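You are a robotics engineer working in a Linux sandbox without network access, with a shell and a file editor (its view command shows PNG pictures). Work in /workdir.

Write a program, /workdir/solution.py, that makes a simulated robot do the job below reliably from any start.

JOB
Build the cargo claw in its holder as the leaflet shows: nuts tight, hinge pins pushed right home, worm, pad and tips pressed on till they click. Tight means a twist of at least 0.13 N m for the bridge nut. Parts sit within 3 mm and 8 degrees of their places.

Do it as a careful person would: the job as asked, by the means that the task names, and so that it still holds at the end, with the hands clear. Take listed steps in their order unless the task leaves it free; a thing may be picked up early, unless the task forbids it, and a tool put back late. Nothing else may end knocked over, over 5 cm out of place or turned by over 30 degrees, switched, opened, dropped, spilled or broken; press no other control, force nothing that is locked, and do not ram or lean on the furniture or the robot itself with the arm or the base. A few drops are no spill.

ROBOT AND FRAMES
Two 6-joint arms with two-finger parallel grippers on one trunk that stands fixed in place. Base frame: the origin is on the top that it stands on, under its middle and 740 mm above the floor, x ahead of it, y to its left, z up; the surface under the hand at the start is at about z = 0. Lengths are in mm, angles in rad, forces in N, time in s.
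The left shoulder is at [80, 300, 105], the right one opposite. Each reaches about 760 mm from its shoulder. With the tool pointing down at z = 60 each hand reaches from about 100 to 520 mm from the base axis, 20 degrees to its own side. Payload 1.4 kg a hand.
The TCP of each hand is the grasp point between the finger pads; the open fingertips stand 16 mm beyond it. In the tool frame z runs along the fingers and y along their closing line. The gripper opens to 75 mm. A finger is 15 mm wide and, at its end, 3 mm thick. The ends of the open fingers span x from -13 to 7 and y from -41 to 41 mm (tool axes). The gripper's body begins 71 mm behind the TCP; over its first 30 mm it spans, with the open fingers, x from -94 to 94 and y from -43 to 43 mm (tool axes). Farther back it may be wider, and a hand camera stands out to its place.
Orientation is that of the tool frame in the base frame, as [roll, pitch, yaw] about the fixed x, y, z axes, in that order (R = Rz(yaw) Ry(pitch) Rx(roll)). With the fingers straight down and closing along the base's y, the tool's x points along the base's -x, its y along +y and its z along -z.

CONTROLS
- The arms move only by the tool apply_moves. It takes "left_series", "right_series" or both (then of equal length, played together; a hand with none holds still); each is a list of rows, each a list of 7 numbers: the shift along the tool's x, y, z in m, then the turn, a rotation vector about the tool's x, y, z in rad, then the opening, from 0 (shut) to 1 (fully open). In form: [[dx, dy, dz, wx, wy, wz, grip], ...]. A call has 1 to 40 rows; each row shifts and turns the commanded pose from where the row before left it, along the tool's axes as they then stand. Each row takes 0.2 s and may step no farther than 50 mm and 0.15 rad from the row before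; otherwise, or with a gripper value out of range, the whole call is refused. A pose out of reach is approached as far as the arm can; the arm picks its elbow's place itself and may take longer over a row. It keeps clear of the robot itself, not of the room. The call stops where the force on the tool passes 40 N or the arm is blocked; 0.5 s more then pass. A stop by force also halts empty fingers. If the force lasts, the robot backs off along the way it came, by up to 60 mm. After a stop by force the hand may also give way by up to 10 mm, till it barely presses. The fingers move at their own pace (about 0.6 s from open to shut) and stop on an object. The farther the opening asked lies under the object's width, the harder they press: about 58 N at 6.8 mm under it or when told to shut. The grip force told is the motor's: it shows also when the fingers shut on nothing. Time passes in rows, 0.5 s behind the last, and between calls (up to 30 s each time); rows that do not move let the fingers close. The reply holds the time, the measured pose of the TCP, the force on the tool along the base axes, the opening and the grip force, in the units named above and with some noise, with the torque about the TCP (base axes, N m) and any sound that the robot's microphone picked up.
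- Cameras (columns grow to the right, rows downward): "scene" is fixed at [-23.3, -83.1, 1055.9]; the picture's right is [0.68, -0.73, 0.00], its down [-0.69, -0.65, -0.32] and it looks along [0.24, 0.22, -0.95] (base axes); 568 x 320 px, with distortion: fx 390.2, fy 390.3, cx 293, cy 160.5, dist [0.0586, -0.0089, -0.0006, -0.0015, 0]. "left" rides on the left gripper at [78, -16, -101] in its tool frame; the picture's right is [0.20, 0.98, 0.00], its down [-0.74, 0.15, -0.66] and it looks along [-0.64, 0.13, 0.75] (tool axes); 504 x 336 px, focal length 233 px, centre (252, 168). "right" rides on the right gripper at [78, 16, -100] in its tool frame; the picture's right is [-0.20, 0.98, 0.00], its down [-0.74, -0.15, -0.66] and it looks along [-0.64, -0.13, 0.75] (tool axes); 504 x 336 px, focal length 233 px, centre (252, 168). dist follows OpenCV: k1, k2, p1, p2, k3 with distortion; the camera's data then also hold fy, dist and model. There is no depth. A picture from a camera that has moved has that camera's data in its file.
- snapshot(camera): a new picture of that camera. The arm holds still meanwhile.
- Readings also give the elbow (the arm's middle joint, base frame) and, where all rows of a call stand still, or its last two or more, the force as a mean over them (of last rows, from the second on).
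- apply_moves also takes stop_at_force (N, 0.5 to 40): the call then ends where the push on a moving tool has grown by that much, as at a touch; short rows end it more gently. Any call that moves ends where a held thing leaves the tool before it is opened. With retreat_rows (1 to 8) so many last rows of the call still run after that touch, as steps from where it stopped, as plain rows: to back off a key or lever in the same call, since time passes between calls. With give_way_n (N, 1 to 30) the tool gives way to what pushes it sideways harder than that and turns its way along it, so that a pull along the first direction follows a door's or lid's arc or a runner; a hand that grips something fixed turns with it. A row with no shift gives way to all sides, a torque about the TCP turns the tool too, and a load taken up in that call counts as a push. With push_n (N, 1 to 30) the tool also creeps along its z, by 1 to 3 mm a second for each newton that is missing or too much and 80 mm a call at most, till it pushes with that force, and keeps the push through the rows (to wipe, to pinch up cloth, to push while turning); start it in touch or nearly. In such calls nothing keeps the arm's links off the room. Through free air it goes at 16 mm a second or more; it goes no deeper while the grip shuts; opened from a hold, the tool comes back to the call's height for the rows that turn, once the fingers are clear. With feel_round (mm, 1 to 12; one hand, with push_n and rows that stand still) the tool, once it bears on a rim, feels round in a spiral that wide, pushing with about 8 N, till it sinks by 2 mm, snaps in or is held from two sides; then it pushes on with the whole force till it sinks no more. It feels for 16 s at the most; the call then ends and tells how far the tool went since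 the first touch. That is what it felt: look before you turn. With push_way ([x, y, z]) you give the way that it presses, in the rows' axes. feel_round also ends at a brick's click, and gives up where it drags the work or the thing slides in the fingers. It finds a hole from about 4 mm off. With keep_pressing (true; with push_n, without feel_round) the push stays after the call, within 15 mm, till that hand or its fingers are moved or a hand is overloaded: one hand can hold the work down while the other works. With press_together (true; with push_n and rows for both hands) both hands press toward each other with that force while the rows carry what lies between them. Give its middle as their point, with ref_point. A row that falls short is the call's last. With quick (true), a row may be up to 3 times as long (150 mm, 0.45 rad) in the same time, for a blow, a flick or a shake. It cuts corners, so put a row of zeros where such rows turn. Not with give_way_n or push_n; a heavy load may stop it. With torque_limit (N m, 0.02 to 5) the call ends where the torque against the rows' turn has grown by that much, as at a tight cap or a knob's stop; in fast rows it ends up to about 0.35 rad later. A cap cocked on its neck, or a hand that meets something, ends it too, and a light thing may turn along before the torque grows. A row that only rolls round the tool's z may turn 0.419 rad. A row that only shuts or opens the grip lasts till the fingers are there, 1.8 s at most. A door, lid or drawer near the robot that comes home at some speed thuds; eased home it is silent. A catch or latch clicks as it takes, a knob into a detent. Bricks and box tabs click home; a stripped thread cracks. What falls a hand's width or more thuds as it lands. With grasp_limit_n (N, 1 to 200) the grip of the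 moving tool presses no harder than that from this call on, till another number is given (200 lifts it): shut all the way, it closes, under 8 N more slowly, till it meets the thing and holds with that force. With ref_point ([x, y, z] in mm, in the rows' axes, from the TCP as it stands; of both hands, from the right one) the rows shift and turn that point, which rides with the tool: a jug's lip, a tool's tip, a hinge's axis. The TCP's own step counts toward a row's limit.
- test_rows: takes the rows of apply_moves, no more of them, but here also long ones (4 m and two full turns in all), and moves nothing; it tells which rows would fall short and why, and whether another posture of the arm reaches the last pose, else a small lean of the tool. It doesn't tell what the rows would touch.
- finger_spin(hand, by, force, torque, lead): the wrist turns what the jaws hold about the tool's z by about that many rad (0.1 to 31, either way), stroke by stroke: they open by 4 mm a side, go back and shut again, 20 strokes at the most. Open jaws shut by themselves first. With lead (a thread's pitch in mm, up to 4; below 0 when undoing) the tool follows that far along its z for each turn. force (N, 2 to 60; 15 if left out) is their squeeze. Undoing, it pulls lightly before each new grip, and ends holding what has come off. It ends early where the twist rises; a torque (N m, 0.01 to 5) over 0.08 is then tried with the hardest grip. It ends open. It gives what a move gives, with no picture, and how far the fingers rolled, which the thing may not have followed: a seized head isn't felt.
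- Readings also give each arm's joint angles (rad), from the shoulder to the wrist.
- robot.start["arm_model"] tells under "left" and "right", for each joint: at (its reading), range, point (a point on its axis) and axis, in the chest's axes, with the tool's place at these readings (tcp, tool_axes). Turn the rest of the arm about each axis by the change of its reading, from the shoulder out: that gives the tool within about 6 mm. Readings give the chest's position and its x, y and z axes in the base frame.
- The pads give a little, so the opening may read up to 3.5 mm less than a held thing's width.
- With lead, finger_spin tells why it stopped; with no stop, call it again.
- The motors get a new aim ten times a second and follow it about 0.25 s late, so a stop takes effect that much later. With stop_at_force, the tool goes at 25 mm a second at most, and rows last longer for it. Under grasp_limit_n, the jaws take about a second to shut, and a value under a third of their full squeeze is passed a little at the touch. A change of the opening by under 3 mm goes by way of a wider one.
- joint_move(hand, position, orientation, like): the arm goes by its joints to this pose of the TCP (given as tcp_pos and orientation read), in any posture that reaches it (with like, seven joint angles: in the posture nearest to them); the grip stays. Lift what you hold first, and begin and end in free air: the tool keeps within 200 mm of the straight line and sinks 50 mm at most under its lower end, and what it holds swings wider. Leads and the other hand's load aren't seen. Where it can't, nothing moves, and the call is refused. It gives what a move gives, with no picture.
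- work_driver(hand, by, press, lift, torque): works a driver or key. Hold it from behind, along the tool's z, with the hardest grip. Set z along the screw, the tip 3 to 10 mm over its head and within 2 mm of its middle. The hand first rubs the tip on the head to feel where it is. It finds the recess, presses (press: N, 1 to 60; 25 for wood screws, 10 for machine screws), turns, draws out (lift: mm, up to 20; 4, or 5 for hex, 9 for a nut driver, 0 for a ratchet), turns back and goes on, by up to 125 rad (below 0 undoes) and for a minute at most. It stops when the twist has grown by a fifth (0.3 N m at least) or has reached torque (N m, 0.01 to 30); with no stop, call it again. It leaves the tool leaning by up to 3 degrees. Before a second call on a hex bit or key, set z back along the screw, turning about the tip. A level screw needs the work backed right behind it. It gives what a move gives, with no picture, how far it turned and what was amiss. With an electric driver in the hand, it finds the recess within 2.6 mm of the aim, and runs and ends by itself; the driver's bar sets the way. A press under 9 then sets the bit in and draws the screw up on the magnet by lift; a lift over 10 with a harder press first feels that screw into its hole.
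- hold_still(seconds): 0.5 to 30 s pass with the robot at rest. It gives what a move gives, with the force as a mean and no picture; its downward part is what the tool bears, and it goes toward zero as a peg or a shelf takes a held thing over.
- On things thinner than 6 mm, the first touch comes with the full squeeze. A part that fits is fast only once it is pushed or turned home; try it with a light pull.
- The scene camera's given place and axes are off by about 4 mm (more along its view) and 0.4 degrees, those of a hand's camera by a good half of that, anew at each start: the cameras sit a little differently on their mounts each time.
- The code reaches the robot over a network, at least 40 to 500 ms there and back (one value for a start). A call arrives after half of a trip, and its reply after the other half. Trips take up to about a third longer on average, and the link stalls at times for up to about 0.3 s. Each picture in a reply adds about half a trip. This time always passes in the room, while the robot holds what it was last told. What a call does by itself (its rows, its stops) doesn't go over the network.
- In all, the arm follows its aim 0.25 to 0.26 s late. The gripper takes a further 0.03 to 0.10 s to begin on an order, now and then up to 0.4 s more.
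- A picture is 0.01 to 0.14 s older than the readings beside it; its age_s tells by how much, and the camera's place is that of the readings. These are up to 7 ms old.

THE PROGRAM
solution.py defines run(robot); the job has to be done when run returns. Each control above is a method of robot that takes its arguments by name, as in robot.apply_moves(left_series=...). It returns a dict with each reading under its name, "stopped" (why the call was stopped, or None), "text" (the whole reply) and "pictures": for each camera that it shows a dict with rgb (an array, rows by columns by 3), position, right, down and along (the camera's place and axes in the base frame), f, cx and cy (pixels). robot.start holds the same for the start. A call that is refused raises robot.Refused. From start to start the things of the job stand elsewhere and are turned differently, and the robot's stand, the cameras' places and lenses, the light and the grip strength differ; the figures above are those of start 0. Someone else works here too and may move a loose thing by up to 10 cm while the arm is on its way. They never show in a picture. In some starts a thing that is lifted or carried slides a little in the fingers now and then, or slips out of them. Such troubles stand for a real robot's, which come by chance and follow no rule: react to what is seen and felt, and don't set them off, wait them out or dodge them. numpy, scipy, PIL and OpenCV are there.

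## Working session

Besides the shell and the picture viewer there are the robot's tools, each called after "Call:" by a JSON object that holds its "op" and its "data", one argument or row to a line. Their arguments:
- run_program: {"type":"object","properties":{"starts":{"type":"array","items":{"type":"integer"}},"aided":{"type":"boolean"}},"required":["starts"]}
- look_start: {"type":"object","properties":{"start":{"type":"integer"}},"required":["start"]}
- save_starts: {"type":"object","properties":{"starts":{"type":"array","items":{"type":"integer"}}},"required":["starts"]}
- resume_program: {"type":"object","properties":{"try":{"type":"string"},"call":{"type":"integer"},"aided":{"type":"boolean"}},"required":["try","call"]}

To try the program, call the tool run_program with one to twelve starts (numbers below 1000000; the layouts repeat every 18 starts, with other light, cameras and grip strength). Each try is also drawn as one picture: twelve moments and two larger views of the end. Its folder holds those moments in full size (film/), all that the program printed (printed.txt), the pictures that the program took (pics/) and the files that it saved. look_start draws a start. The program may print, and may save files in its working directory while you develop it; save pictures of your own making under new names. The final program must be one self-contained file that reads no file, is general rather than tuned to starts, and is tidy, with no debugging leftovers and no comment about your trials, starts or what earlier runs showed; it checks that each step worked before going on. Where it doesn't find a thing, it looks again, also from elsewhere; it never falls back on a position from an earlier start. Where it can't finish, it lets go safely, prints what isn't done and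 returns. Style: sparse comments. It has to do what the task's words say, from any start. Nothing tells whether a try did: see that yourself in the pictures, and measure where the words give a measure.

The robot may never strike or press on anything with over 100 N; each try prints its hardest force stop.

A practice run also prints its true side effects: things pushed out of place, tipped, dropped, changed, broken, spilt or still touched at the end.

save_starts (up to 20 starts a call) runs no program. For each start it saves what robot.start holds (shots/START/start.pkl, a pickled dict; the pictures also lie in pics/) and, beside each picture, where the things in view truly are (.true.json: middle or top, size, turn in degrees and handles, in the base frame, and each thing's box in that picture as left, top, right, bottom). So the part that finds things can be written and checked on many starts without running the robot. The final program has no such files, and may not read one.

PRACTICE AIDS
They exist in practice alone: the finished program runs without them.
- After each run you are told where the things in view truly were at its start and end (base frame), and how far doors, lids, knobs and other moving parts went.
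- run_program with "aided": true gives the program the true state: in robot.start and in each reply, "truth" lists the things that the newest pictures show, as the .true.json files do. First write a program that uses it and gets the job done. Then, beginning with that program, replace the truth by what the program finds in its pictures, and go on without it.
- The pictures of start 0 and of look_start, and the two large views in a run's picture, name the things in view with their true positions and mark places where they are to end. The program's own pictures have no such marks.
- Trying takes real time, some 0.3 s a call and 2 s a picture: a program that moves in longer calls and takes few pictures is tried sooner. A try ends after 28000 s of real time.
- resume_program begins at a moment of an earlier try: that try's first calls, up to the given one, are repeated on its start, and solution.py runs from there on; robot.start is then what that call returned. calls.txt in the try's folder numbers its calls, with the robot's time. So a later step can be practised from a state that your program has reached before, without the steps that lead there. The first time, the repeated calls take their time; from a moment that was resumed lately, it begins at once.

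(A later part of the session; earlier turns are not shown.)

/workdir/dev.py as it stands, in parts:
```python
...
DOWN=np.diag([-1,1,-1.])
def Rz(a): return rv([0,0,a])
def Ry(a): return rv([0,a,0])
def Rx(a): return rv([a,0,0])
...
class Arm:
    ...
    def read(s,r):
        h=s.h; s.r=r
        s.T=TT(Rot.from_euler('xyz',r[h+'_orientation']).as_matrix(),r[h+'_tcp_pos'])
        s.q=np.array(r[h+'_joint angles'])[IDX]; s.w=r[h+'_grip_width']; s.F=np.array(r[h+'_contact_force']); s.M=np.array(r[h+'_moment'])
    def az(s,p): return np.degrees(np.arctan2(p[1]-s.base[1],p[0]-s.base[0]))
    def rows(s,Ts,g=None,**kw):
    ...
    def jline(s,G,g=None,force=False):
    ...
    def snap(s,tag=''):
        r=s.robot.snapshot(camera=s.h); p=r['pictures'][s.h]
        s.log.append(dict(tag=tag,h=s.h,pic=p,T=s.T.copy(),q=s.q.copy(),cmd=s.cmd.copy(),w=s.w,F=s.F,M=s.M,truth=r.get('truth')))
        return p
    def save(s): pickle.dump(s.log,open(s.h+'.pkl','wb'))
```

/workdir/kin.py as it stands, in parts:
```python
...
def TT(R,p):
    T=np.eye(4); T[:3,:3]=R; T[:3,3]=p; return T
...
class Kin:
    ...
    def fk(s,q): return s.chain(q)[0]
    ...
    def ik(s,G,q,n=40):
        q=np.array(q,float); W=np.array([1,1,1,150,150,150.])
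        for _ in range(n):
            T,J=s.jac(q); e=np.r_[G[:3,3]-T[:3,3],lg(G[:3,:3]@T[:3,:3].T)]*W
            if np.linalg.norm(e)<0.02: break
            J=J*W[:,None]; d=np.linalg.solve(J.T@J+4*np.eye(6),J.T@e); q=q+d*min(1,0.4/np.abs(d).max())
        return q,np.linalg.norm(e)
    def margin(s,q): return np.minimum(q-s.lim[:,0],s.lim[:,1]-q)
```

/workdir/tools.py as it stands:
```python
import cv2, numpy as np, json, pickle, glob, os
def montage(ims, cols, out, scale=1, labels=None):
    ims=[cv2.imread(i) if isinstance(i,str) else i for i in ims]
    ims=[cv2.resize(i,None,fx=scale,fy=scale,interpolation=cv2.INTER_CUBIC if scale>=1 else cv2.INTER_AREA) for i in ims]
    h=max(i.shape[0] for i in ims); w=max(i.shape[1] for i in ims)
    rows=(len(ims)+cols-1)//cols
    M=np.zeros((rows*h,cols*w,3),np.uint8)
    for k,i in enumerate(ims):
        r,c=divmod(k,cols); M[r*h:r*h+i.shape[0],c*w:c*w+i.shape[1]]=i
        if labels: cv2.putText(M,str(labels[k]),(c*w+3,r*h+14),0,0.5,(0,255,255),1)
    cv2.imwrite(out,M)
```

```bash
cd /workdir; mkdir -p src; cat > src/a_math.py <<'E'
import itertools

import cv2
import numpy as np
from numpy.linalg import inv, norm
from scipy.spatial import ConvexHull
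from scipy.spatial.transform import Rotation

cv2.setNumThreads(1)
rad = np.radians
UP = np.array([0.0, 0.0, 1.0])


# ---------------------------------------------------------------- frames

def skew(v):
    return np.array([[0, -v[2], v[1]], [v[2], 0, -v[0]], [-v[1], v[0], 0]], float)


def rot(v):
    t = norm(v)
    if t < 1e-12:
        return np.eye(3)
    K = skew(np.asarray(v) / t)
    return np.eye(3) + np.sin(t) * K + (1 - np.cos(t)) * K @ K


def rotvec(R):
    w = np.array([R[2, 1] - R[1, 2], R[0, 2] - R[2, 0], R[1, 0] - R[0, 1]]) / 2
    s, c = norm(w), (R[0, 0] + R[1, 1] + R[2, 2] - 1) / 2
    if c < -0.95:
        return Rotation.from_matrix(R).as_rotvec()
    return w if s < 1e-9 else w * np.arctan2(s, c) / s


def frame(R=None, p=(0, 0, 0)):
    T = np.eye(4)
    if R is not None:
        T[:3, :3] = R
    T[:3, 3] = p
    return T


def shift(x=0, y=0, z=0):
    return frame(None, (x, y, z))


def turn_x(deg):
    return frame(rot([rad(deg), 0, 0]))


def turn_y(deg):
    return frame(rot([0, rad(deg), 0]))


def turn_z(deg):
    return frame(rot([0, 0, rad(deg)]))


def moved(T, d):
    return frame(T[:3, :3], T[:3, 3] + d)


def apply(T, X):
    return np.asarray(X, float) @ T[:3, :3].T + T[:3, 3]


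def twist(x):
    return frame(rot(x[3:]), x[:3])


def untwist(T):
    return np.concatenate([T[:3, 3], rotvec(T[:3, :3])])


def adjoint(T):
    A = np.zeros((6, 6))
    A[:3, :3] = A[3:, 3:] = T[:3, :3]
    A[:3, 3:] = skew(T[:3, 3]) @ T[:3, :3]
    return A


def spread(mm, deg):
    """Covariance of a pose from its spreads along and about its own axes."""
    return np.diag(np.r_[np.ones(3) * mm, rad(np.ones(3) * deg)] ** 2)


def yaw_of(T):
    return np.degrees(np.arctan2(T[1, 0], T[0, 0]))


def wrap(deg, period=360):
    return (deg + period / 2) % period - period / 2


def unit(v):
    return np.asarray(v, float) / max(norm(v), 1e-12)


def angle(a, b):
    return np.degrees(np.arccos(np.clip(unit(a) @ unit(b), -1, 1)))
E
cat > src/b_solid.py <<'E'
# ---------------------------------------------------------------- shapes made of convex solids

# Typical colour of each material, and whether its brightness can be relied on.
MATERIALS = {
    "table": ((118, 138, 153), 1), "plate": ((165, 163, 163), 0), "grey": ((72, 73, 76), 1),
    "black": ((42, 42, 43), 1), "hole": ((22, 22, 24), 1), "steel": ((170, 172, 175), 0),
    "post": ((95, 98, 103), 0), "brass": ((130, 100, 50), 0), "red": ((140, 38, 32), 1),
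    "orange": ((170, 82, 14), 1), "blue": ((45, 85, 160), 1), "purple": ((75, 35, 115), 1),
    "cream": ((160, 155, 140), 0), "white": ((160, 159, 153), 0), "wood": ((140, 112, 75), 0),
    "jaw": ((48, 48, 48), 1), "bright": ((215, 215, 215), 1), "mirror": ((130, 145, 158), 0),
}
MATERIAL = {name: k for k, name in enumerate(MATERIALS)}
CHANNELS = np.array([[1 / 3, 1 / 3, 1 / 3], [0.6, 0, -0.6], [-0.35, 0.7, -0.35]], np.float32)
COLOUR = np.array([c for c, _ in MATERIALS.values()]) @ CHANNELS.T
STEADY = np.array([s for _, s in MATERIALS.values()], bool)


def loft(*layers):
    """Vertices of a convex solid from (outline, height) layers."""
    return np.vstack([np.c_[outline, np.full(len(outline), z)] for outline, z in layers])


def circle(r, x=0, y=0, n=24):
    a = np.arange(n) * 2 * np.pi / n
    return np.c_[x + 1.003 * r * np.cos(a), y + 1.003 * r * np.sin(a)]


def rect(x0, x1, y0, y1, r=0):
    if not r:
        return np.array([[x0, y0], [x1, y0], [x1, y1], [x0, y1]], float)
    corners = ((x1 - r, y1 - r), (x0 + r, y1 - r), (x0 + r, y0 + r), (x1 - r, y0 + r))
    return np.array([[x + r * np.cos(a), y + r * np.sin(a)] for k, (x, y) in enumerate(corners)
                     for a in rad(90 * k + np.linspace(0, 90, 5))])


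def box(x0, x1, y0, y1, z0, z1, r=0):
    return loft((rect(x0, x1, y0, y1, r), z0), (rect(x0, x1, y0, y1, r), z1))


def rod(r, z0, z1, x=0, y=0):
    return loft((circle(r, x, y), z0), (circle(r, x, y), z1))


def slab(outline, y0, y1):
    """An outline in the x-z plane, drawn out along y."""
    return loft((np.array(outline, float), y0), (np.array(outline, float), y1))[:, [0, 2, 1]]


def placed(T, solids):
    return [(apply(T, V), material) for V, material in solids]


class Shape:
    """A union of convex solids, with the edges that a camera can see of it."""

    def __init__(self, solids):
        self.solids = solids
        self.V = np.vstack([V for V, _ in solids])
        self.material = np.array([MATERIAL[m] for _, m in solids])
        planes, ends, normals, owner, first = [], [], [], [], 0
        for k, (V, _) in enumerate(solids):
            hull = ConvexHull(V)
            eq = hull.equations
            planes.append(eq[np.unique(eq.round(4) + 0.0, axis=0, return_index=True)[1]])
            for a, b in zip(*np.nonzero(hull.neighbors > np.arange(len(eq))[:, None])):
                pair = eq[[a, hull.neighbors[a, b]], :3]
                if pair[0] @ pair[1] < 0.99999:
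                    ends.append(np.delete(hull.simplices[a], b) + first)
                    normals.append(pair)
                    owner.append(k)
            first += len(V)
        self.ends, self.normals, self.owner = np.array(ends), np.array(normals), np.array(owner)
        self.sharp = (self.normals[:, 0] * self.normals[:, 1]).sum(1) < 0.88
        self.count = np.array([len(p) for p in planes])
        self.first = np.cumsum(self.count) - self.count
        self.planes = np.vstack(planes)
        self.low = np.array([V.min(0) for V, _ in solids])
        self.high = np.array([V.max(0) for V, _ in solids])
        self.middle = (self.low + self.high) / 2
        self.radius = norm(self.high - self.low, axis=1) / 2

    def _faces_of(self, body):
        n = self.count[body]
        starts = np.cumsum(n) - n
        return np.arange(n.sum()) + np.repeat(self.first[body] - starts, n), n, starts

    def cast(self, T, rays):
        """Depth, solid and normal of the first hits of camera rays; T places the shape in the camera."""
        eye, D = -T[:3, :3].T @ T[:3, 3], rays @ T[:3, :3]
        C = self.middle - eye
        reach = np.sqrt(np.maximum((C * C).sum(1) - self.radius ** 2, 0))
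        reach[reach == 0] = -np.inf
        ray, body = np.nonzero((D / norm(D, axis=1)[:, None]) @ C.T > reach)
        depth, solid, normal = np.full(len(D), np.inf), np.zeros(len(D), int), np.zeros((len(D), 3))
        if not len(ray):
            return depth, solid, normal
        face, n, starts = self._faces_of(body)
        slope = np.einsum("ij,ij->i", self.planes[face, :3], np.repeat(D[ray], n, axis=0)) + 1e-12
        t = -(self.planes[:, :3] @ eye + self.planes[:, 3])[face] / slope
        enter = np.where(slope < 0, t, -np.inf)
        near = np.maximum.reduceat(enter, starts)
        far = np.minimum.reduceat(np.where(slope > 0, t, np.inf), starts)
        entry = np.maximum.reduceat(np.where(enter == np.repeat(near, n), face, 0), starts)
        hit = np.flatnonzero((near < far) & (near > 5))
        hit = hit[np.argsort(-near[hit])]
        depth[ray[hit]], solid[ray[hit]] = near[hit], body[hit]
        normal[ray[hit]] = self.planes[entry[hit], :3] @ T[:3, :3].T
        return depth, solid, normal

    def distance(self, X, limit=20.0):
        """Least signed distance of points from the shape (never overestimated), up to limit."""
        X = X[((X > self.low.min(0) - limit) & (X < self.high.max(0) + limit)).all(1)]
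        outside = np.maximum(np.maximum(self.low - X[:, None], X[:, None] - self.high), 0)
        outside = np.sqrt((outside * outside).sum(2))
        point, body = np.nonzero(outside < limit)
        if not len(point):
            return limit
        face, n, starts = self._faces_of(body)
        d = np.einsum("ij,ij->i", self.planes[face, :3], np.repeat(X[point], n, axis=0)) + self.planes[face, 3]
        d = np.maximum.reduceat(d, starts)
        return min(limit, np.where(d > 0, np.maximum(d, outside[point, body]), d).min())

    def edge_points(self, T, focal, step):
        """Edge numbers and fractions of points about step pixels apart on edges that face the camera."""
        eye = -T[:3, :3].T @ T[:3, 3]
        A, B = self.V[self.ends[:, 0]], self.V[self.ends[:, 1]]
        front = np.einsum("ekj,ej->ek", self.normals, eye - A) > 0
        edge = np.flatnonzero((front[:, 0] != front[:, 1]) | (front[:, 0] & self.sharp))
        view = (A[edge] + B[edge]) / 2 - eye
        length = focal * norm(np.cross(B[edge] - A[edge], view), axis=1) / (view * view).sum(1)
        n = np.floor(np.minimum(length / step, 200) + edge * 0.618 % 1).astype(int)
        k = np.arange(n.sum()) - np.repeat(np.cumsum(n) - n, n)
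        return np.repeat(edge, n), (k + 0.5) / np.repeat(n, n)
E
cat > src/c_fit.py <<'E'
# ---------------------------------------------------------------- fitting shapes to pictures

class Picture:
    """One picture of a hand camera, with its colour gradients."""

    def __init__(self, data):
        self.rgb = np.asarray(data["rgb"], np.uint8)
        self.f = float(data["f"])
        self.centre = np.array([data["cx"], data["cy"]], float) - 0.5
        self.size = np.array(self.rgb.shape[1::-1])
        self.smooth = cv2.GaussianBlur(self.rgb.astype(np.float32) @ CHANNELS.T, (0, 0), 0.6)
        gain = (110 / (cv2.blur(self.smooth[..., 0], (9, 9)) + 30))[..., None] ** 0.6 / 32
        self.gx = cv2.Scharr(self.smooth, -1, 1, 0) * gain
        self.gy = cv2.Scharr(self.smooth, -1, 0, 1) * gain
        self.floor = max(1.2, 1.6 * float(np.median(norm(self.gx[::3, ::3], axis=2))))
        self._maps = None

    def project(self, X):
        return self.f * X[..., :2] / np.maximum(X[..., 2:], 1e-3) + self.centre

    def rays(self, uv):
        return np.concatenate([(uv - self.centre) / self.f, np.ones(np.shape(uv)[:-1] + (1,))], -1)

    def inside(self, uv, margin=3):
        return ((uv > margin) & (uv < self.size - 1 - margin)).all(-1)

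    def direction_maps(self):
        """Evidence of an edge across each of eight directions."""
        if self._maps is None:
            self._maps = []
            for a in np.arange(8) * np.pi / 8:
                across = self.gx * np.float32(np.cos(a)) + self.gy * np.float32(np.sin(a))
                along = self.gy * np.float32(np.cos(a)) - self.gx * np.float32(np.sin(a))
                s = np.sqrt(np.einsum("ijk,ijk->ij", across, across)) - np.sqrt(np.einsum("ijk,ijk->ij", along, along))
                s = np.maximum(s - 0.5 * self.floor, 0)
                self._maps.append(cv2.GaussianBlur(s / (s + 5), (0, 0), 1.0))
        return self._maps


def first_hits(items, rays):
    """Depth, item number, solid, material and normal of what camera rays meet among (shape, pose) items."""
    n = len(rays)
    depth, item, solid = np.full(n, np.inf), np.full(n, -1), np.zeros(n, int)
    material, normal = np.zeros(n, int), np.zeros((n, 3))
    for k, (shape, T) in enumerate(items):
        d, s, nrm = shape.cast(T, rays)
        m = d < depth
        depth[m], item[m], solid[m], material[m], normal[m] = d[m], k, s[m], shape.material[s[m]], nrm[m]
    return depth, item, solid, material, normal


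class Outline:
    """The visible edge points of a shape at a pose, and the edges that the picture has near them."""

    def __init__(self, pic, shape, T, others=(), step=2.5):
        self.pic = pic
        edge, t = shape.edge_points(T, pic.f, step)
        A, B = shape.V[shape.ends[edge, 0]], shape.V[shape.ends[edge, 1]]
        X = A + (B - A) * t[:, None]
        P = apply(T, X)
        uv = pic.project(P)
        d = pic.project(apply(T, X + (B - A) * 0.01)) - uv
        n = np.c_[-d[:, 1], d[:, 0]] / (norm(d, axis=1)[:, None] + 1e-12)
        keep = np.flatnonzero(pic.inside(uv) & (P[:, 2] > 20))
        edge, t, X, P, uv, n = (a[keep] for a in (edge, t, X, P, uv, n))
        hits = first_hits([(shape, T), *others], pic.rays(np.vstack([uv - 0.5 * n, uv + 0.5 * n])))
        depth, item, solid, material, normal = (a.reshape(2, len(uv), *a.shape[1:]) for a in hits)
        z = P[:, 2]
        own = (item == 0) & (solid == shape.owner[edge]) & (depth < z * 1.04)
        hidden = ((depth < z * 0.985) & ~own).any(0)
        depth = np.minimum(depth, 1e4)
        crease = (normal[0] * normal[1]).sum(1) < 0.85
        differs = material[0] != material[1]
        seen = own.any(0) & ~hidden & (differs | crease | (abs(depth[0] - depth[1]) > 0.05 * z))
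        self.edge, self.t, self.X, self.uv, self.n = (a[seen] for a in (edge, t, X, uv, n))
        material = material[:, seen]
        self.rim = (item[0] != item[1])[seen]
        self.weight = np.where(differs[seen], 1.0, 0.6)
        self.change = COLOUR[material[1]] - COLOUR[material[0]]
        sure = np.where(STEADY[material].all(0), 25, 75)
        self.change[abs(self.change[:, 0]) < sure, 0] = 0
        self.change[norm(self.change, axis=1) < 18] = 0

    def __len__(self):
        return len(self.X)

    def best_shifts(self, reach, count=1):
        """Whole-pixel shifts that lay the outline best on the picture's edges, with their scores."""
        maps, total = self.pic.direction_maps(), np.zeros((2 * reach + 1,) * 2, np.float32)
        maps = [cv2.copyMakeBorder(m, *[reach] * 4, cv2.BORDER_CONSTANT, value=0.1) for m in maps]
        way = np.round(np.arctan2(self.n[:, 1], self.n[:, 0]) * 8 / np.pi).astype(int) % 8
        for (u, v), k, w in zip(np.round(self.uv).astype(int), way, self.weight):
            total += np.float32(w) * maps[k][v:v + 2 * reach + 1, u:u + 2 * reach + 1]
        peaks = np.argwhere(total >= cv2.dilate(total, np.ones((7, 7), np.uint8)))
        peaks = peaks[np.argsort(-total[peaks[:, 0], peaks[:, 1]])[:count]]
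        return [(np.array([u, v]) - reach, total[v, u] / self.weight.sum()) for v, u in peaks]

    def search(self, reach):
        """Finds the edge candidates along each normal."""
        pic, s = self.pic, np.arange(-reach, reach + 0.1, 0.5)
        at = (self.uv[:, None] + self.n[:, None] * s[None, :, None]).astype(np.float32)
        gx, gy = (cv2.remap(g, at, None, cv2.INTER_CUBIC, borderMode=cv2.BORDER_CONSTANT) for g in (pic.gx, pic.gy))
        nx, ny = self.n[:, :1, None], self.n[:, 1:, None]
        g = gx * nx + gy * ny
        size, stray = norm(g, axis=2), norm(gy * nx - gx * ny, axis=2)
        e = self.change / (norm(self.change, axis=1)[:, None] + 1e-9)
        g[self.change[:, 0] == 0, :, 0] *= 0.25
        agree = np.einsum("ijk,ik->ij", g, e) / (norm(g, axis=2) + 1e-9)
        gate = np.where(self.change.any(1)[:, None], np.clip((agree + 0.3) / 0.7, 0.03, 1), 1)
        left, mid, right = size[:, :-2], size[:, 1:-1], size[:, 2:]
        strength = np.maximum(mid - 0.8 * stray[:, 1:-1] - 0.7 * pic.floor, 0)
        strength = strength / (strength + 4) * gate[:, 1:-1] * ((mid >= left) & (mid > right))
        offset = s[1:-1] + 0.25 * (left - right) / np.minimum(left - 2 * mid + right, -1e-6)
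        top = np.argsort(-strength, axis=1)[:, :4]
        self.strength = np.take_along_axis(strength, top, 1)
        self.offset = np.clip(np.take_along_axis(offset, top, 1), -reach, reach)

    def match(self, T, sigma):
        """Residuals, their weights and their derivatives by a twist of the shape."""
        P = apply(T, self.X)
        gap = self.offset - ((self.pic.project(P) - self.uv) * self.n).sum(1)[:, None]
        like = self.strength * np.exp(-0.5 * (gap / sigma) ** 2)
        share = like / (like.sum(1)[:, None] + 0.12)
        w = share.sum(1)
        residual = (share * gap).sum(1) / (w + 1e-9)
        g = np.c_[self.n, -(self.n * P[:, :2]).sum(1) / P[:, 2]] * (self.pic.f / P[:, 2:]) @ T[:3, :3]
        return residual, w * self.weight, np.c_[g, np.cross(self.X, g)]


class Fit:
    """A shape's pose in the camera, refined from a prior (T0, cov) by the picture's edges."""

    def __init__(self, pic, shape, T0, cov, others=(), start=None, rounds=(3.0, 1.5), step=2.5, noise=0.8):
        prior = inv(cov)
        self.T = T0 if start is None else start
        self.score, self.count, self.info, self.surprise = 0.0, 0, np.zeros((6, 6)), 0.0
        for wide in rounds:
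            line = self.line = Outline(pic, shape, self.T, others, step)
            if len(line) < 6:
                self.score = 0.0
                return
            line.search(2 * wide + 1)
            for sigma in np.geomspace(wide, max(0.7, wide / 2.5), 6):
                r, w, J = line.match(self.T, sigma)
                self.info = J.T @ (J * w[:, None]) / noise ** 2
                pull = J.T @ (w * r) / noise ** 2 - prior @ untwist(inv(T0) @ self.T)
                self.T = self.T @ twist(np.linalg.solve(self.info + prior, pull))
            self.residual, self.w, _ = line.match(self.T, 0.7)
            self.score, self.count = self.w.sum() / line.weight.sum(), len(line)
        off = untwist(inv(T0) @ self.T)
        self.surprise = float(np.sqrt(off @ prior @ off))
        self.cov = inv(self.info + prior)


def search_fit(pic, shape, T0, cov, others=(), reach=20, tries=2, step=2.5):
    """Like Fit, but first slides the outline over the picture by up to reach pixels."""
    line = Outline(pic, shape, T0, others, 1.6 * step)
    if len(line) < 6:
        return Fit(pic, shape, T0, cov, others, step=step)
    line.search(2)
    J = line.match(T0, 1)[2]
    gain = np.linalg.solve(J.T @ J + inv(cov), J.T @ line.n)
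    fits, shifts = [], line.best_shifts(int(reach), tries)
    for d, score in shifts:
        if score > 0.8 * shifts[0][1]:
            fits.append(Fit(pic, shape, T0, cov, others, T0 @ twist(gain @ d), (4.0, 2.5, 1.3), step))
    return max(fits, key=lambda f: f.score - 0.01 * f.surprise)
E
cat > core.py <<'E'
import glob,os,sys,pickle,time
for _f in ('a_math','b_solid','c_fit'): exec(compile(open(f'/workdir/src/{_f}.py').read(),f'/workdir/src/{_f}.py','exec'))
from tools import montage
np.set_printoptions(precision=2,suppress=True,linewidth=170)
def camT(p):
    return frame(Rotation.from_matrix(np.array([p['right'],p['down'],p['along']]).T).as_matrix(),p['position'])
def draw(pic,lines,k=3,win=None,gam=0.7):
    "lines: list of (uv, colour or weights)"
    im=pic.rgb[:,:,::-1]
    if win is None: win=(0,0,504,336)
    x0,y0,w,h=win
    M=np.array([[k,0,-k*x0+(k-1)/2],[0,k,-k*y0+(k-1)/2]],float)
    o=cv2.warpAffine(im,M,(int(w*k),int(h*k)),flags=cv2.INTER_CUBIC); o=(255*np.clip(o/230.,0,1)**gam).astype(np.uint8)
    for uv,c in lines:
        for i,p in enumerate(uv):
            q=M@[p[0],p[1],1]
            cc=c if isinstance(c,tuple) else ((0,200,0) if c[i]>0.3 else (0,0,255))
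            cv2.circle(o,(int(q[0]*8),int(q[1]*8)),8,cc,-1,cv2.LINE_AA,3)
    return o
def fituv(f): return (f.line.pic.project(apply(f.T,f.line.X)),f.w)
def refine(builder,P,obs,fixed=(),iters=4,psig=3.0,wide=2.0,verbose=True):
    """obs: list of dict(pic,T,T0,cov,others). joint fit of parameters and poses"""
    keys=[k for k in P if k not in fixed]; P=dict(P); P0=dict(P)
    for it in range(iters):
        sh=Shape(builder(P)); dV=[]
        for k in keys:
            Q=dict(P); Q[k]+=0.01; dV.append((np.vstack([V for V,_ in builder(Q)])-sh.V)/0.01)
        dV=np.array(dV); A=np.eye(len(keys))/psig**2; b=np.array([(P0[k]-P[k]) for k in keys])/psig**2; sc=[]
        for o in obs:
            f=Fit(o['pic'],sh,o['T0'],o['cov'],o.get('others',()),o['T'],(wide if it<iters-2 else 1.2,))
            o['T']=f.T; o['fit']=f; l=f.line; sc.append(f.score)
            if f.count<6: continue
            r,w,J=l.match(f.T,wide*0.7 if it<iters-2 else 0.8)
            e=sh.ends[l.edge]; dX=dV[:,e[:,0]]*(1-l.t)[None,:,None]+dV[:,e[:,1]]*l.t[None,:,None]
            K=np.einsum('knj,nj->nk',dX,J[:,:3]); pr=inv(o['cov'])
            Hjj=J.T@(J*w[:,None])+pr; Hjk=J.T@(K*w[:,None]); gj=J.T@(w*r)-pr@untwist(inv(o['T0'])@f.T)
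            A+=K.T@(K*w[:,None])-Hjk.T@np.linalg.solve(Hjj,Hjk); b+=K.T@(w*r)-Hjk.T@np.linalg.solve(Hjj,gj)
        d=np.linalg.solve(A,b)
        for k,x in zip(keys,d): P[k]+=x
    sd=np.sqrt(np.diag(inv(A)))
    if verbose: print('score',np.mean(sc).round(3),', '.join('%s=%.2f'%(k,P[k])+('?' if s>0.25 else '') for k,s in zip(keys,sd)))
    return P
E
cat > mh.py <<'E'
from core import *
PH=dict(pl=79,pr=6,pz=6,sc=69,b=53,br=4,bz=9,c0=53,c1=63,cw=14,cz=14,t0=47,tw=10,tz=12,px=27.5,por=4.5,poz=72.2,sr=2.4,sz=93.6,
 u0=34,u1=60,w=13,wi=6.5,top=72,ch=3,fl=47,wall=58,wu=56,ru=46.8,rz=58.6,rr=5,hr=2.5,kx=14,kxi=10.7,k0=-13.8,k0i=-10.8,k1=34,k1i=31,kz=30,cs=58)
def holder(p):
    g=type('o',(),p)
    S=[(box(-g.pl,g.pl,-g.pl,g.pl,0,g.pz,g.pr),'plate'),(box(-g.b,g.b,-g.b,g.b,g.pz,g.bz,g.br),'grey')]
    for k in range(4):
        S+=placed(turn_z(90*k),[(box(g.c0,g.c1,-g.cw,g.cw,g.pz,g.cz),'black'),(box(g.t0,g.c0,-g.tw,g.tw,g.bz,g.tz),'black'),(rod(2.2,g.cz,g.cz+0.8,g.cs),'bright')])
        o=[(g.u0,g.bz),(g.u1,g.bz),(g.u1,g.top-g.ch),(g.u1-g.ch,g.top),(g.u0+g.ch,g.top),(g.u0,g.top-g.ch)]
        c=[(slab(o,g.wi,g.w),'grey'),(slab(o,-g.w,-g.wi),'grey'),(box(g.u0,g.u1,-g.wi,g.wi,g.bz,g.fl),'grey'),(box(g.wu,g.u1,-g.wi,g.wi,g.fl,g.wall),'grey'),
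           (slab(circle(g.rr,g.ru,g.rz),-g.w-0.05,-g.w+1),'brass'),(slab(circle(g.hr,g.ru,g.rz),-g.w-0.1,-g.w+1),'hole')]
        S+=placed(turn_z(45+90*k),c)
    for s in (-1,1):
        S+=[(rod(g.por,g.bz,g.poz,s*g.px),'post'),(loft((circle(g.sr,s*g.px),g.poz),(circle(g.sr,s*g.px),g.sz-2),(circle(g.sr-1,s*g.px),g.sz)),'bright')]
        S+=[(box(*sorted((s*g.kx,s*g.kxi)),g.k0,g.k1,g.bz,g.kz),'grey')]
    S+=[(box(-g.kxi,g.kxi,g.k0,g.k0i,g.bz,g.kz),'grey'),(box(-g.kxi,g.kxi,g.k1i,g.k1,g.bz,g.kz),'grey')]
    return S
if __name__=='__main__':
    L=[l for r in ('005','004') for l in pickle.load(open(f'runs/{r}_start0/left.pkl','rb')) if l['tag']=='holder']
    sh=Shape(holder(PH)); H=shift(329,129,0)@turn_z(2); obs=[]
    for l in L:
        pic=Picture(l['pic']); C=camT(l['pic'])
        a=rad(-32); W=frame(rot(rad(4.7)*np.array([-np.sin(a),np.cos(a),0]))); c=np.array([200,210,250.]); C=shift(*c)@W@shift(*-c)@C
        T0=inv(C)@H; A=adjoint(inv(T0)); cov=A@spread(8,2)@A.T
        t=time.time(); f=search_fit(pic,sh,T0,cov,reach=30); print(round(f.score,2),f.count,round(f.surprise,1),round(time.time()-t,2),end=' | ')
        obs.append(dict(pic=pic,T=f.T,T0=T0,cov=cov))
    P=refine(holder,PH,obs,fixed=('pl',),iters=8,wide=2.5)
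    pickle.dump((P,[o['T'] for o in obs]),open('h0.pkl','wb'))
    montage([draw(obs[i]['pic'],[fituv(obs[i]['fit'])],3.5,(140,0,240,200)) for i in (1,7,10,11)],2,'v/a.png')
E
python3 mh.py
```

```text
0.57 1306 2.3 0.23 | 0.57 1332 2.5 0.2 | 0.63 1253 2.0 0.13 | 0.62 1345 2.7 0.12 | 0.63 1290 1.6 0.12 | 0.63 1335 2.7 0.11 | 0.6 1292 1.3 0.19 | 0.58 1342 2.6 0.11 | 0.58 1206 2.1 0.12 | 0.62 1352 2.3 0.13 | 0.57 1300 2.2 0.13 | 0.64 1264 2.1 0.11 | 0.68 1113 2.3 0.15 | 0.68 1061 2.4 0.09 | 0.67 985 2.3 0.09 | 0.64 951 2.0 0.09 | 0.66 1048 1.9 0.09 | 0.7 1003 1.9 0.08 | 0.69 756 2.3 0.07 | 0.67 636 2.1 0.07 | 0.64 745 1.7 0.07 | 0.68 929 1.6 0.09 | score 0.739 pr=8.11?, pz=1.62, sc=69.00?, b=51.31, br=4.72?, bz=6.12, c0=52.03, c1=61.01, cw=15.24, cz=10.95, t0=46.65, tw=10.74, tz=10.38, px=26.74, por=5.01, poz=67.81, sr=2.31, sz=89.42, u0=32.68, u1=58.39, w=12.79, wi=6.26, top=64.37, ch=2.87, fl=42.46, wall=47.95, wu=58.17, ru=45.60, rz=54.51, rr=5.06, hr=2.34, kx=13.25, kxi=11.33, k0=-12.80, k0i=-11.28, k1=33.51, k1i=31.41, kz=26.57, cs=56.54
```

View /workdir/v/a.png

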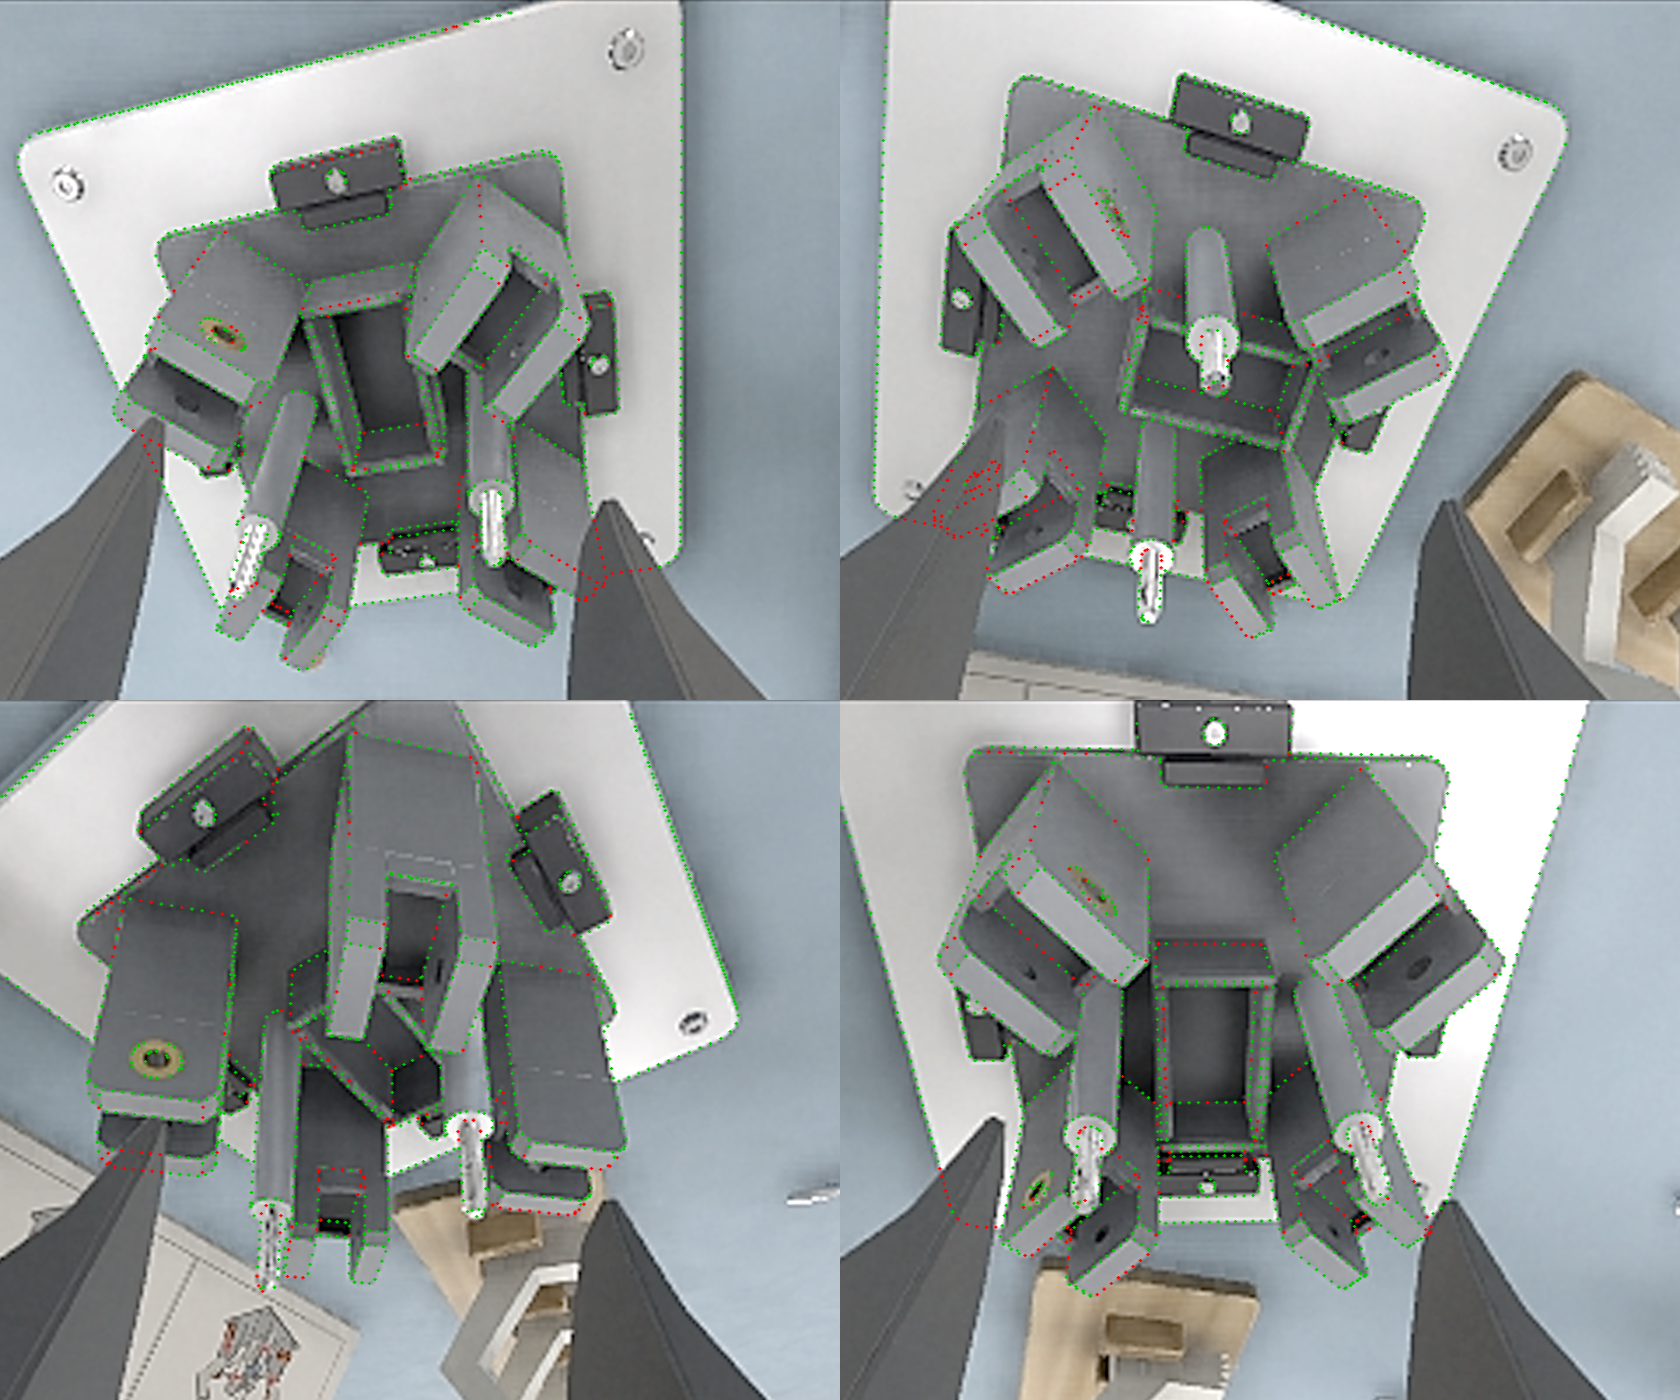

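```bash
cd /workdir; cat > findh.py <<'E'
from mh import *
P,_=pickle.load(open('h0.pkl','rb'))
P={k:v*80/79+(5.4 if k in('pz','bz','cz','tz','poz','sz','top','fl','wall','rz','kz') else 0) for k,v in P.items()}
pickle.dump(P,open('h1.pkl','wb'))
sh=Shape(holder(P)); out={}; ims=[]
for s in range(18):
    p=dict(pickle.load(open(f'shots/{s}/start.pkl','rb'))['pictures']['scene'])
    K=np.array([[p['f'],0,p['cx']],[0,p['fy'],p['cy']],[0,0,1]]); p['rgb']=cv2.undistort(p['rgb'],K,p['dist'])
    pic=Picture(p); C=camT(p); best=None
    for y in (-400,-250,-100,0,130):
        for yaw in (-12,0,12):
            f=search_fit(pic,sh,inv(C)@shift(330,y,0)@turn_z(yaw),spread([80,80,3],[.5,.5,8]),reach=30,tries=1,step=1.5)
            if f.count>150 and (best is None or f.score>best.score): best=f
    H=C@best.T; out[s]=(H[0,3],H[1,3],yaw_of(H)); print(s,H[:3,3].round(),round(yaw_of(H),1),round(best.score,2))
    u=pic.project(best.T[:3,3]); ims.append(draw(pic,[fituv(best)],2,(u[0]-60,u[1]-70,120,110)))
montage(ims,6,'v/a.png',labels=range(18)); pickle.dump(out,open('holders.pkl','wb'))
E
python3 findh.py
```

```text
0 [332. 132.  -7.] -0.0 0.71
1 [ 325. -370.   -7.] 1.1 0.62
2 [ 333. -168.   -3.] 0.2 0.73
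3 [299. -50.  -1.] 2.9 0.38
4 [331.  68.   5.] 0.7 0.34
5 [328. -18.  -3.] 0.1 0.71
6 [ 333. -168.   -0.] 0.6 0.69
7 [338. -73.  -6.] -0.3 0.7
8 [329. 125.  -5.] 0.8 0.66
9 [326. -15.  -4.] 0.1 0.72
10 [ 336. -179.   -6.] 0.6 0.68
11 [334. -80.  -3.] 0.4 0.61
12 [327. -61.  -5.] 0.8 0.69
13 [326.  31. -12.] -0.5 0.71
14 [321. -58.  -9.] 0.8 0.68
15 [336. -69.  -3.] 0.1 0.7
16 [321. -77.  -7.] -0.0 0.7
17 [324. -64.  -2.] -0.2 0.72
```

View /workdir/v/a.png

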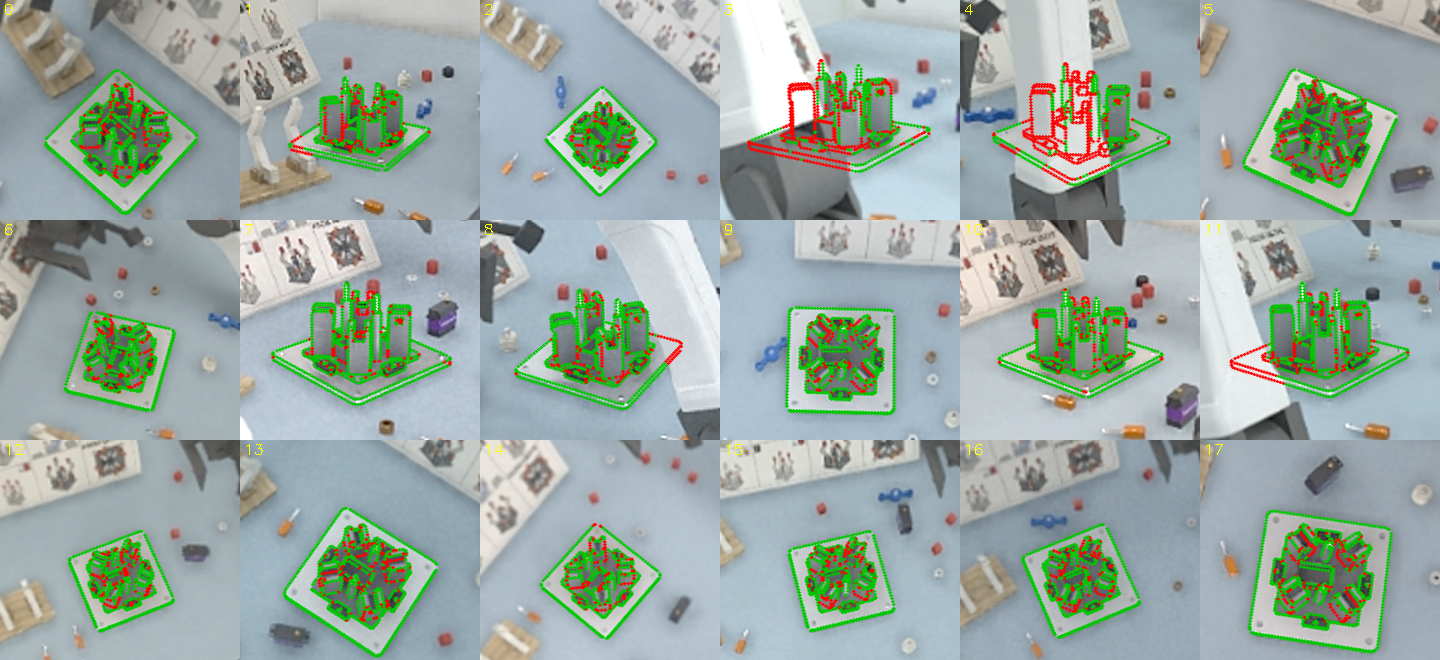

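```bash
cd /workdir; cat >> dev.py <<'E'
def lean(a,t): return Rz(rad(a))@Ry(-rad(t))@DOWN
def which(robot):
    p=robot.start['pictures']['scene']['position']
    return int(np.argmin([np.linalg.norm(pickle.load(open(f'/workdir/shots/{s}/start.pkl','rb'))['pictures']['scene']['position']-p) for s in range(18)]))
E
cat > solution.py <<'E'
import sys; sys.path.insert(0,'/workdir')
from dev import *
def run(robot):
    t0=time.time(); s=which(robot); hy=pickle.load(open('/workdir/holders.pkl','rb'))[s][1]; c=np.array([330,hy,0]); rng=np.random.default_rng(s)
    L=Arm(robot,'left'); R=Arm(robot,'right')
    def park(A): A.jline(TT(lean(0,20),[280,A.base[1],230]))
    for A in (L,R):
        A.line(TT(A.cmd[:3,:3]@Ry(rad(20))if 0 else lean(A.az(A.T[:3,3]),20),A.T[:3,3]+[0,0,80])); park(A)
    for A in (L,R):
        for g in (1,0.75,0.5,0.3,0.15,0):
            A.rows([A.cmd],g); A.snap('grip')
        A.rows([A.cmd],1)
        n=0; a=A.az(c)
        for _ in range(3000):
            b=a+rng.uniform(-115,115); t=rng.uniform(-8,35); 
            Rm=Rz(rad(a))@Ry(-rad(t))@Rx(rad(rng.uniform(-20,20)))@Rz(rad(b-a))@DOWN
            z=rng.uniform(125,200); p=c+[0,0,z]+Rz(rad(b))@[-rng.uniform(0,130),rng.uniform(-50,50),0]
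            if p[0]>400 or (p[1]>hy+60 and z<165): continue
            G=TT(Rm,p); cam=G@[78,0,-100,1]; d=Rm.T@(c+[0,0,30]-cam[:3])
            ang=np.degrees(np.arctan2(-d[0],d[2]))
            if not 15<ang<42 or abs(d[1])>0.45*d[2] or cam[0]>470: continue
            q,e=A.K.ik(G,A.q)
            if e>0.1 or A.K.margin(q).min()<0.04 or np.linalg.norm(p[:2]-A.base)<170: continue
            if A.jline(G): A.snap('holder'); n+=1
            if n>=22: break
        if s in (9,5):
            A.jline(TT(lean(a,20),c+[-40,0,170])); q0,_=A.K.ik(A.cmd,A.q); rec=[]
            for j in (range(6) if (s==9)==(A is L) else ()):
                d=0
                for st in (1,1,1,1,-1,-1,-1,-1,-1,-1,-1,1,1,1):
                    d+=st*0.012; q=q0.copy(); q[j]+=d; A.rows([A.K.fk(q)]); rec.append((j,d,A.K.ik(A.T,A.q)[0]-q0,A.F.copy()))
            pickle.dump(rec,open(A.h+'_steps.pkl','wb'))
        park(A)
    if s==9:
        L.jline(TT(lean(-60,30),[300,40,260]))
        for roll in (0,-60,-110,45,90):
            L.jline(TT(lean(-45,35)@Rz(rad(roll)),[300,50,260]))
            R.jline(TT(lean(55,62),[245,-55,300])); R.snap('mutual'); R.log[-1]['other']=L.T.copy()
    L.save(); R.save(); print(s,t0,time.time()-t0)
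E
```

```text
(no output)
```

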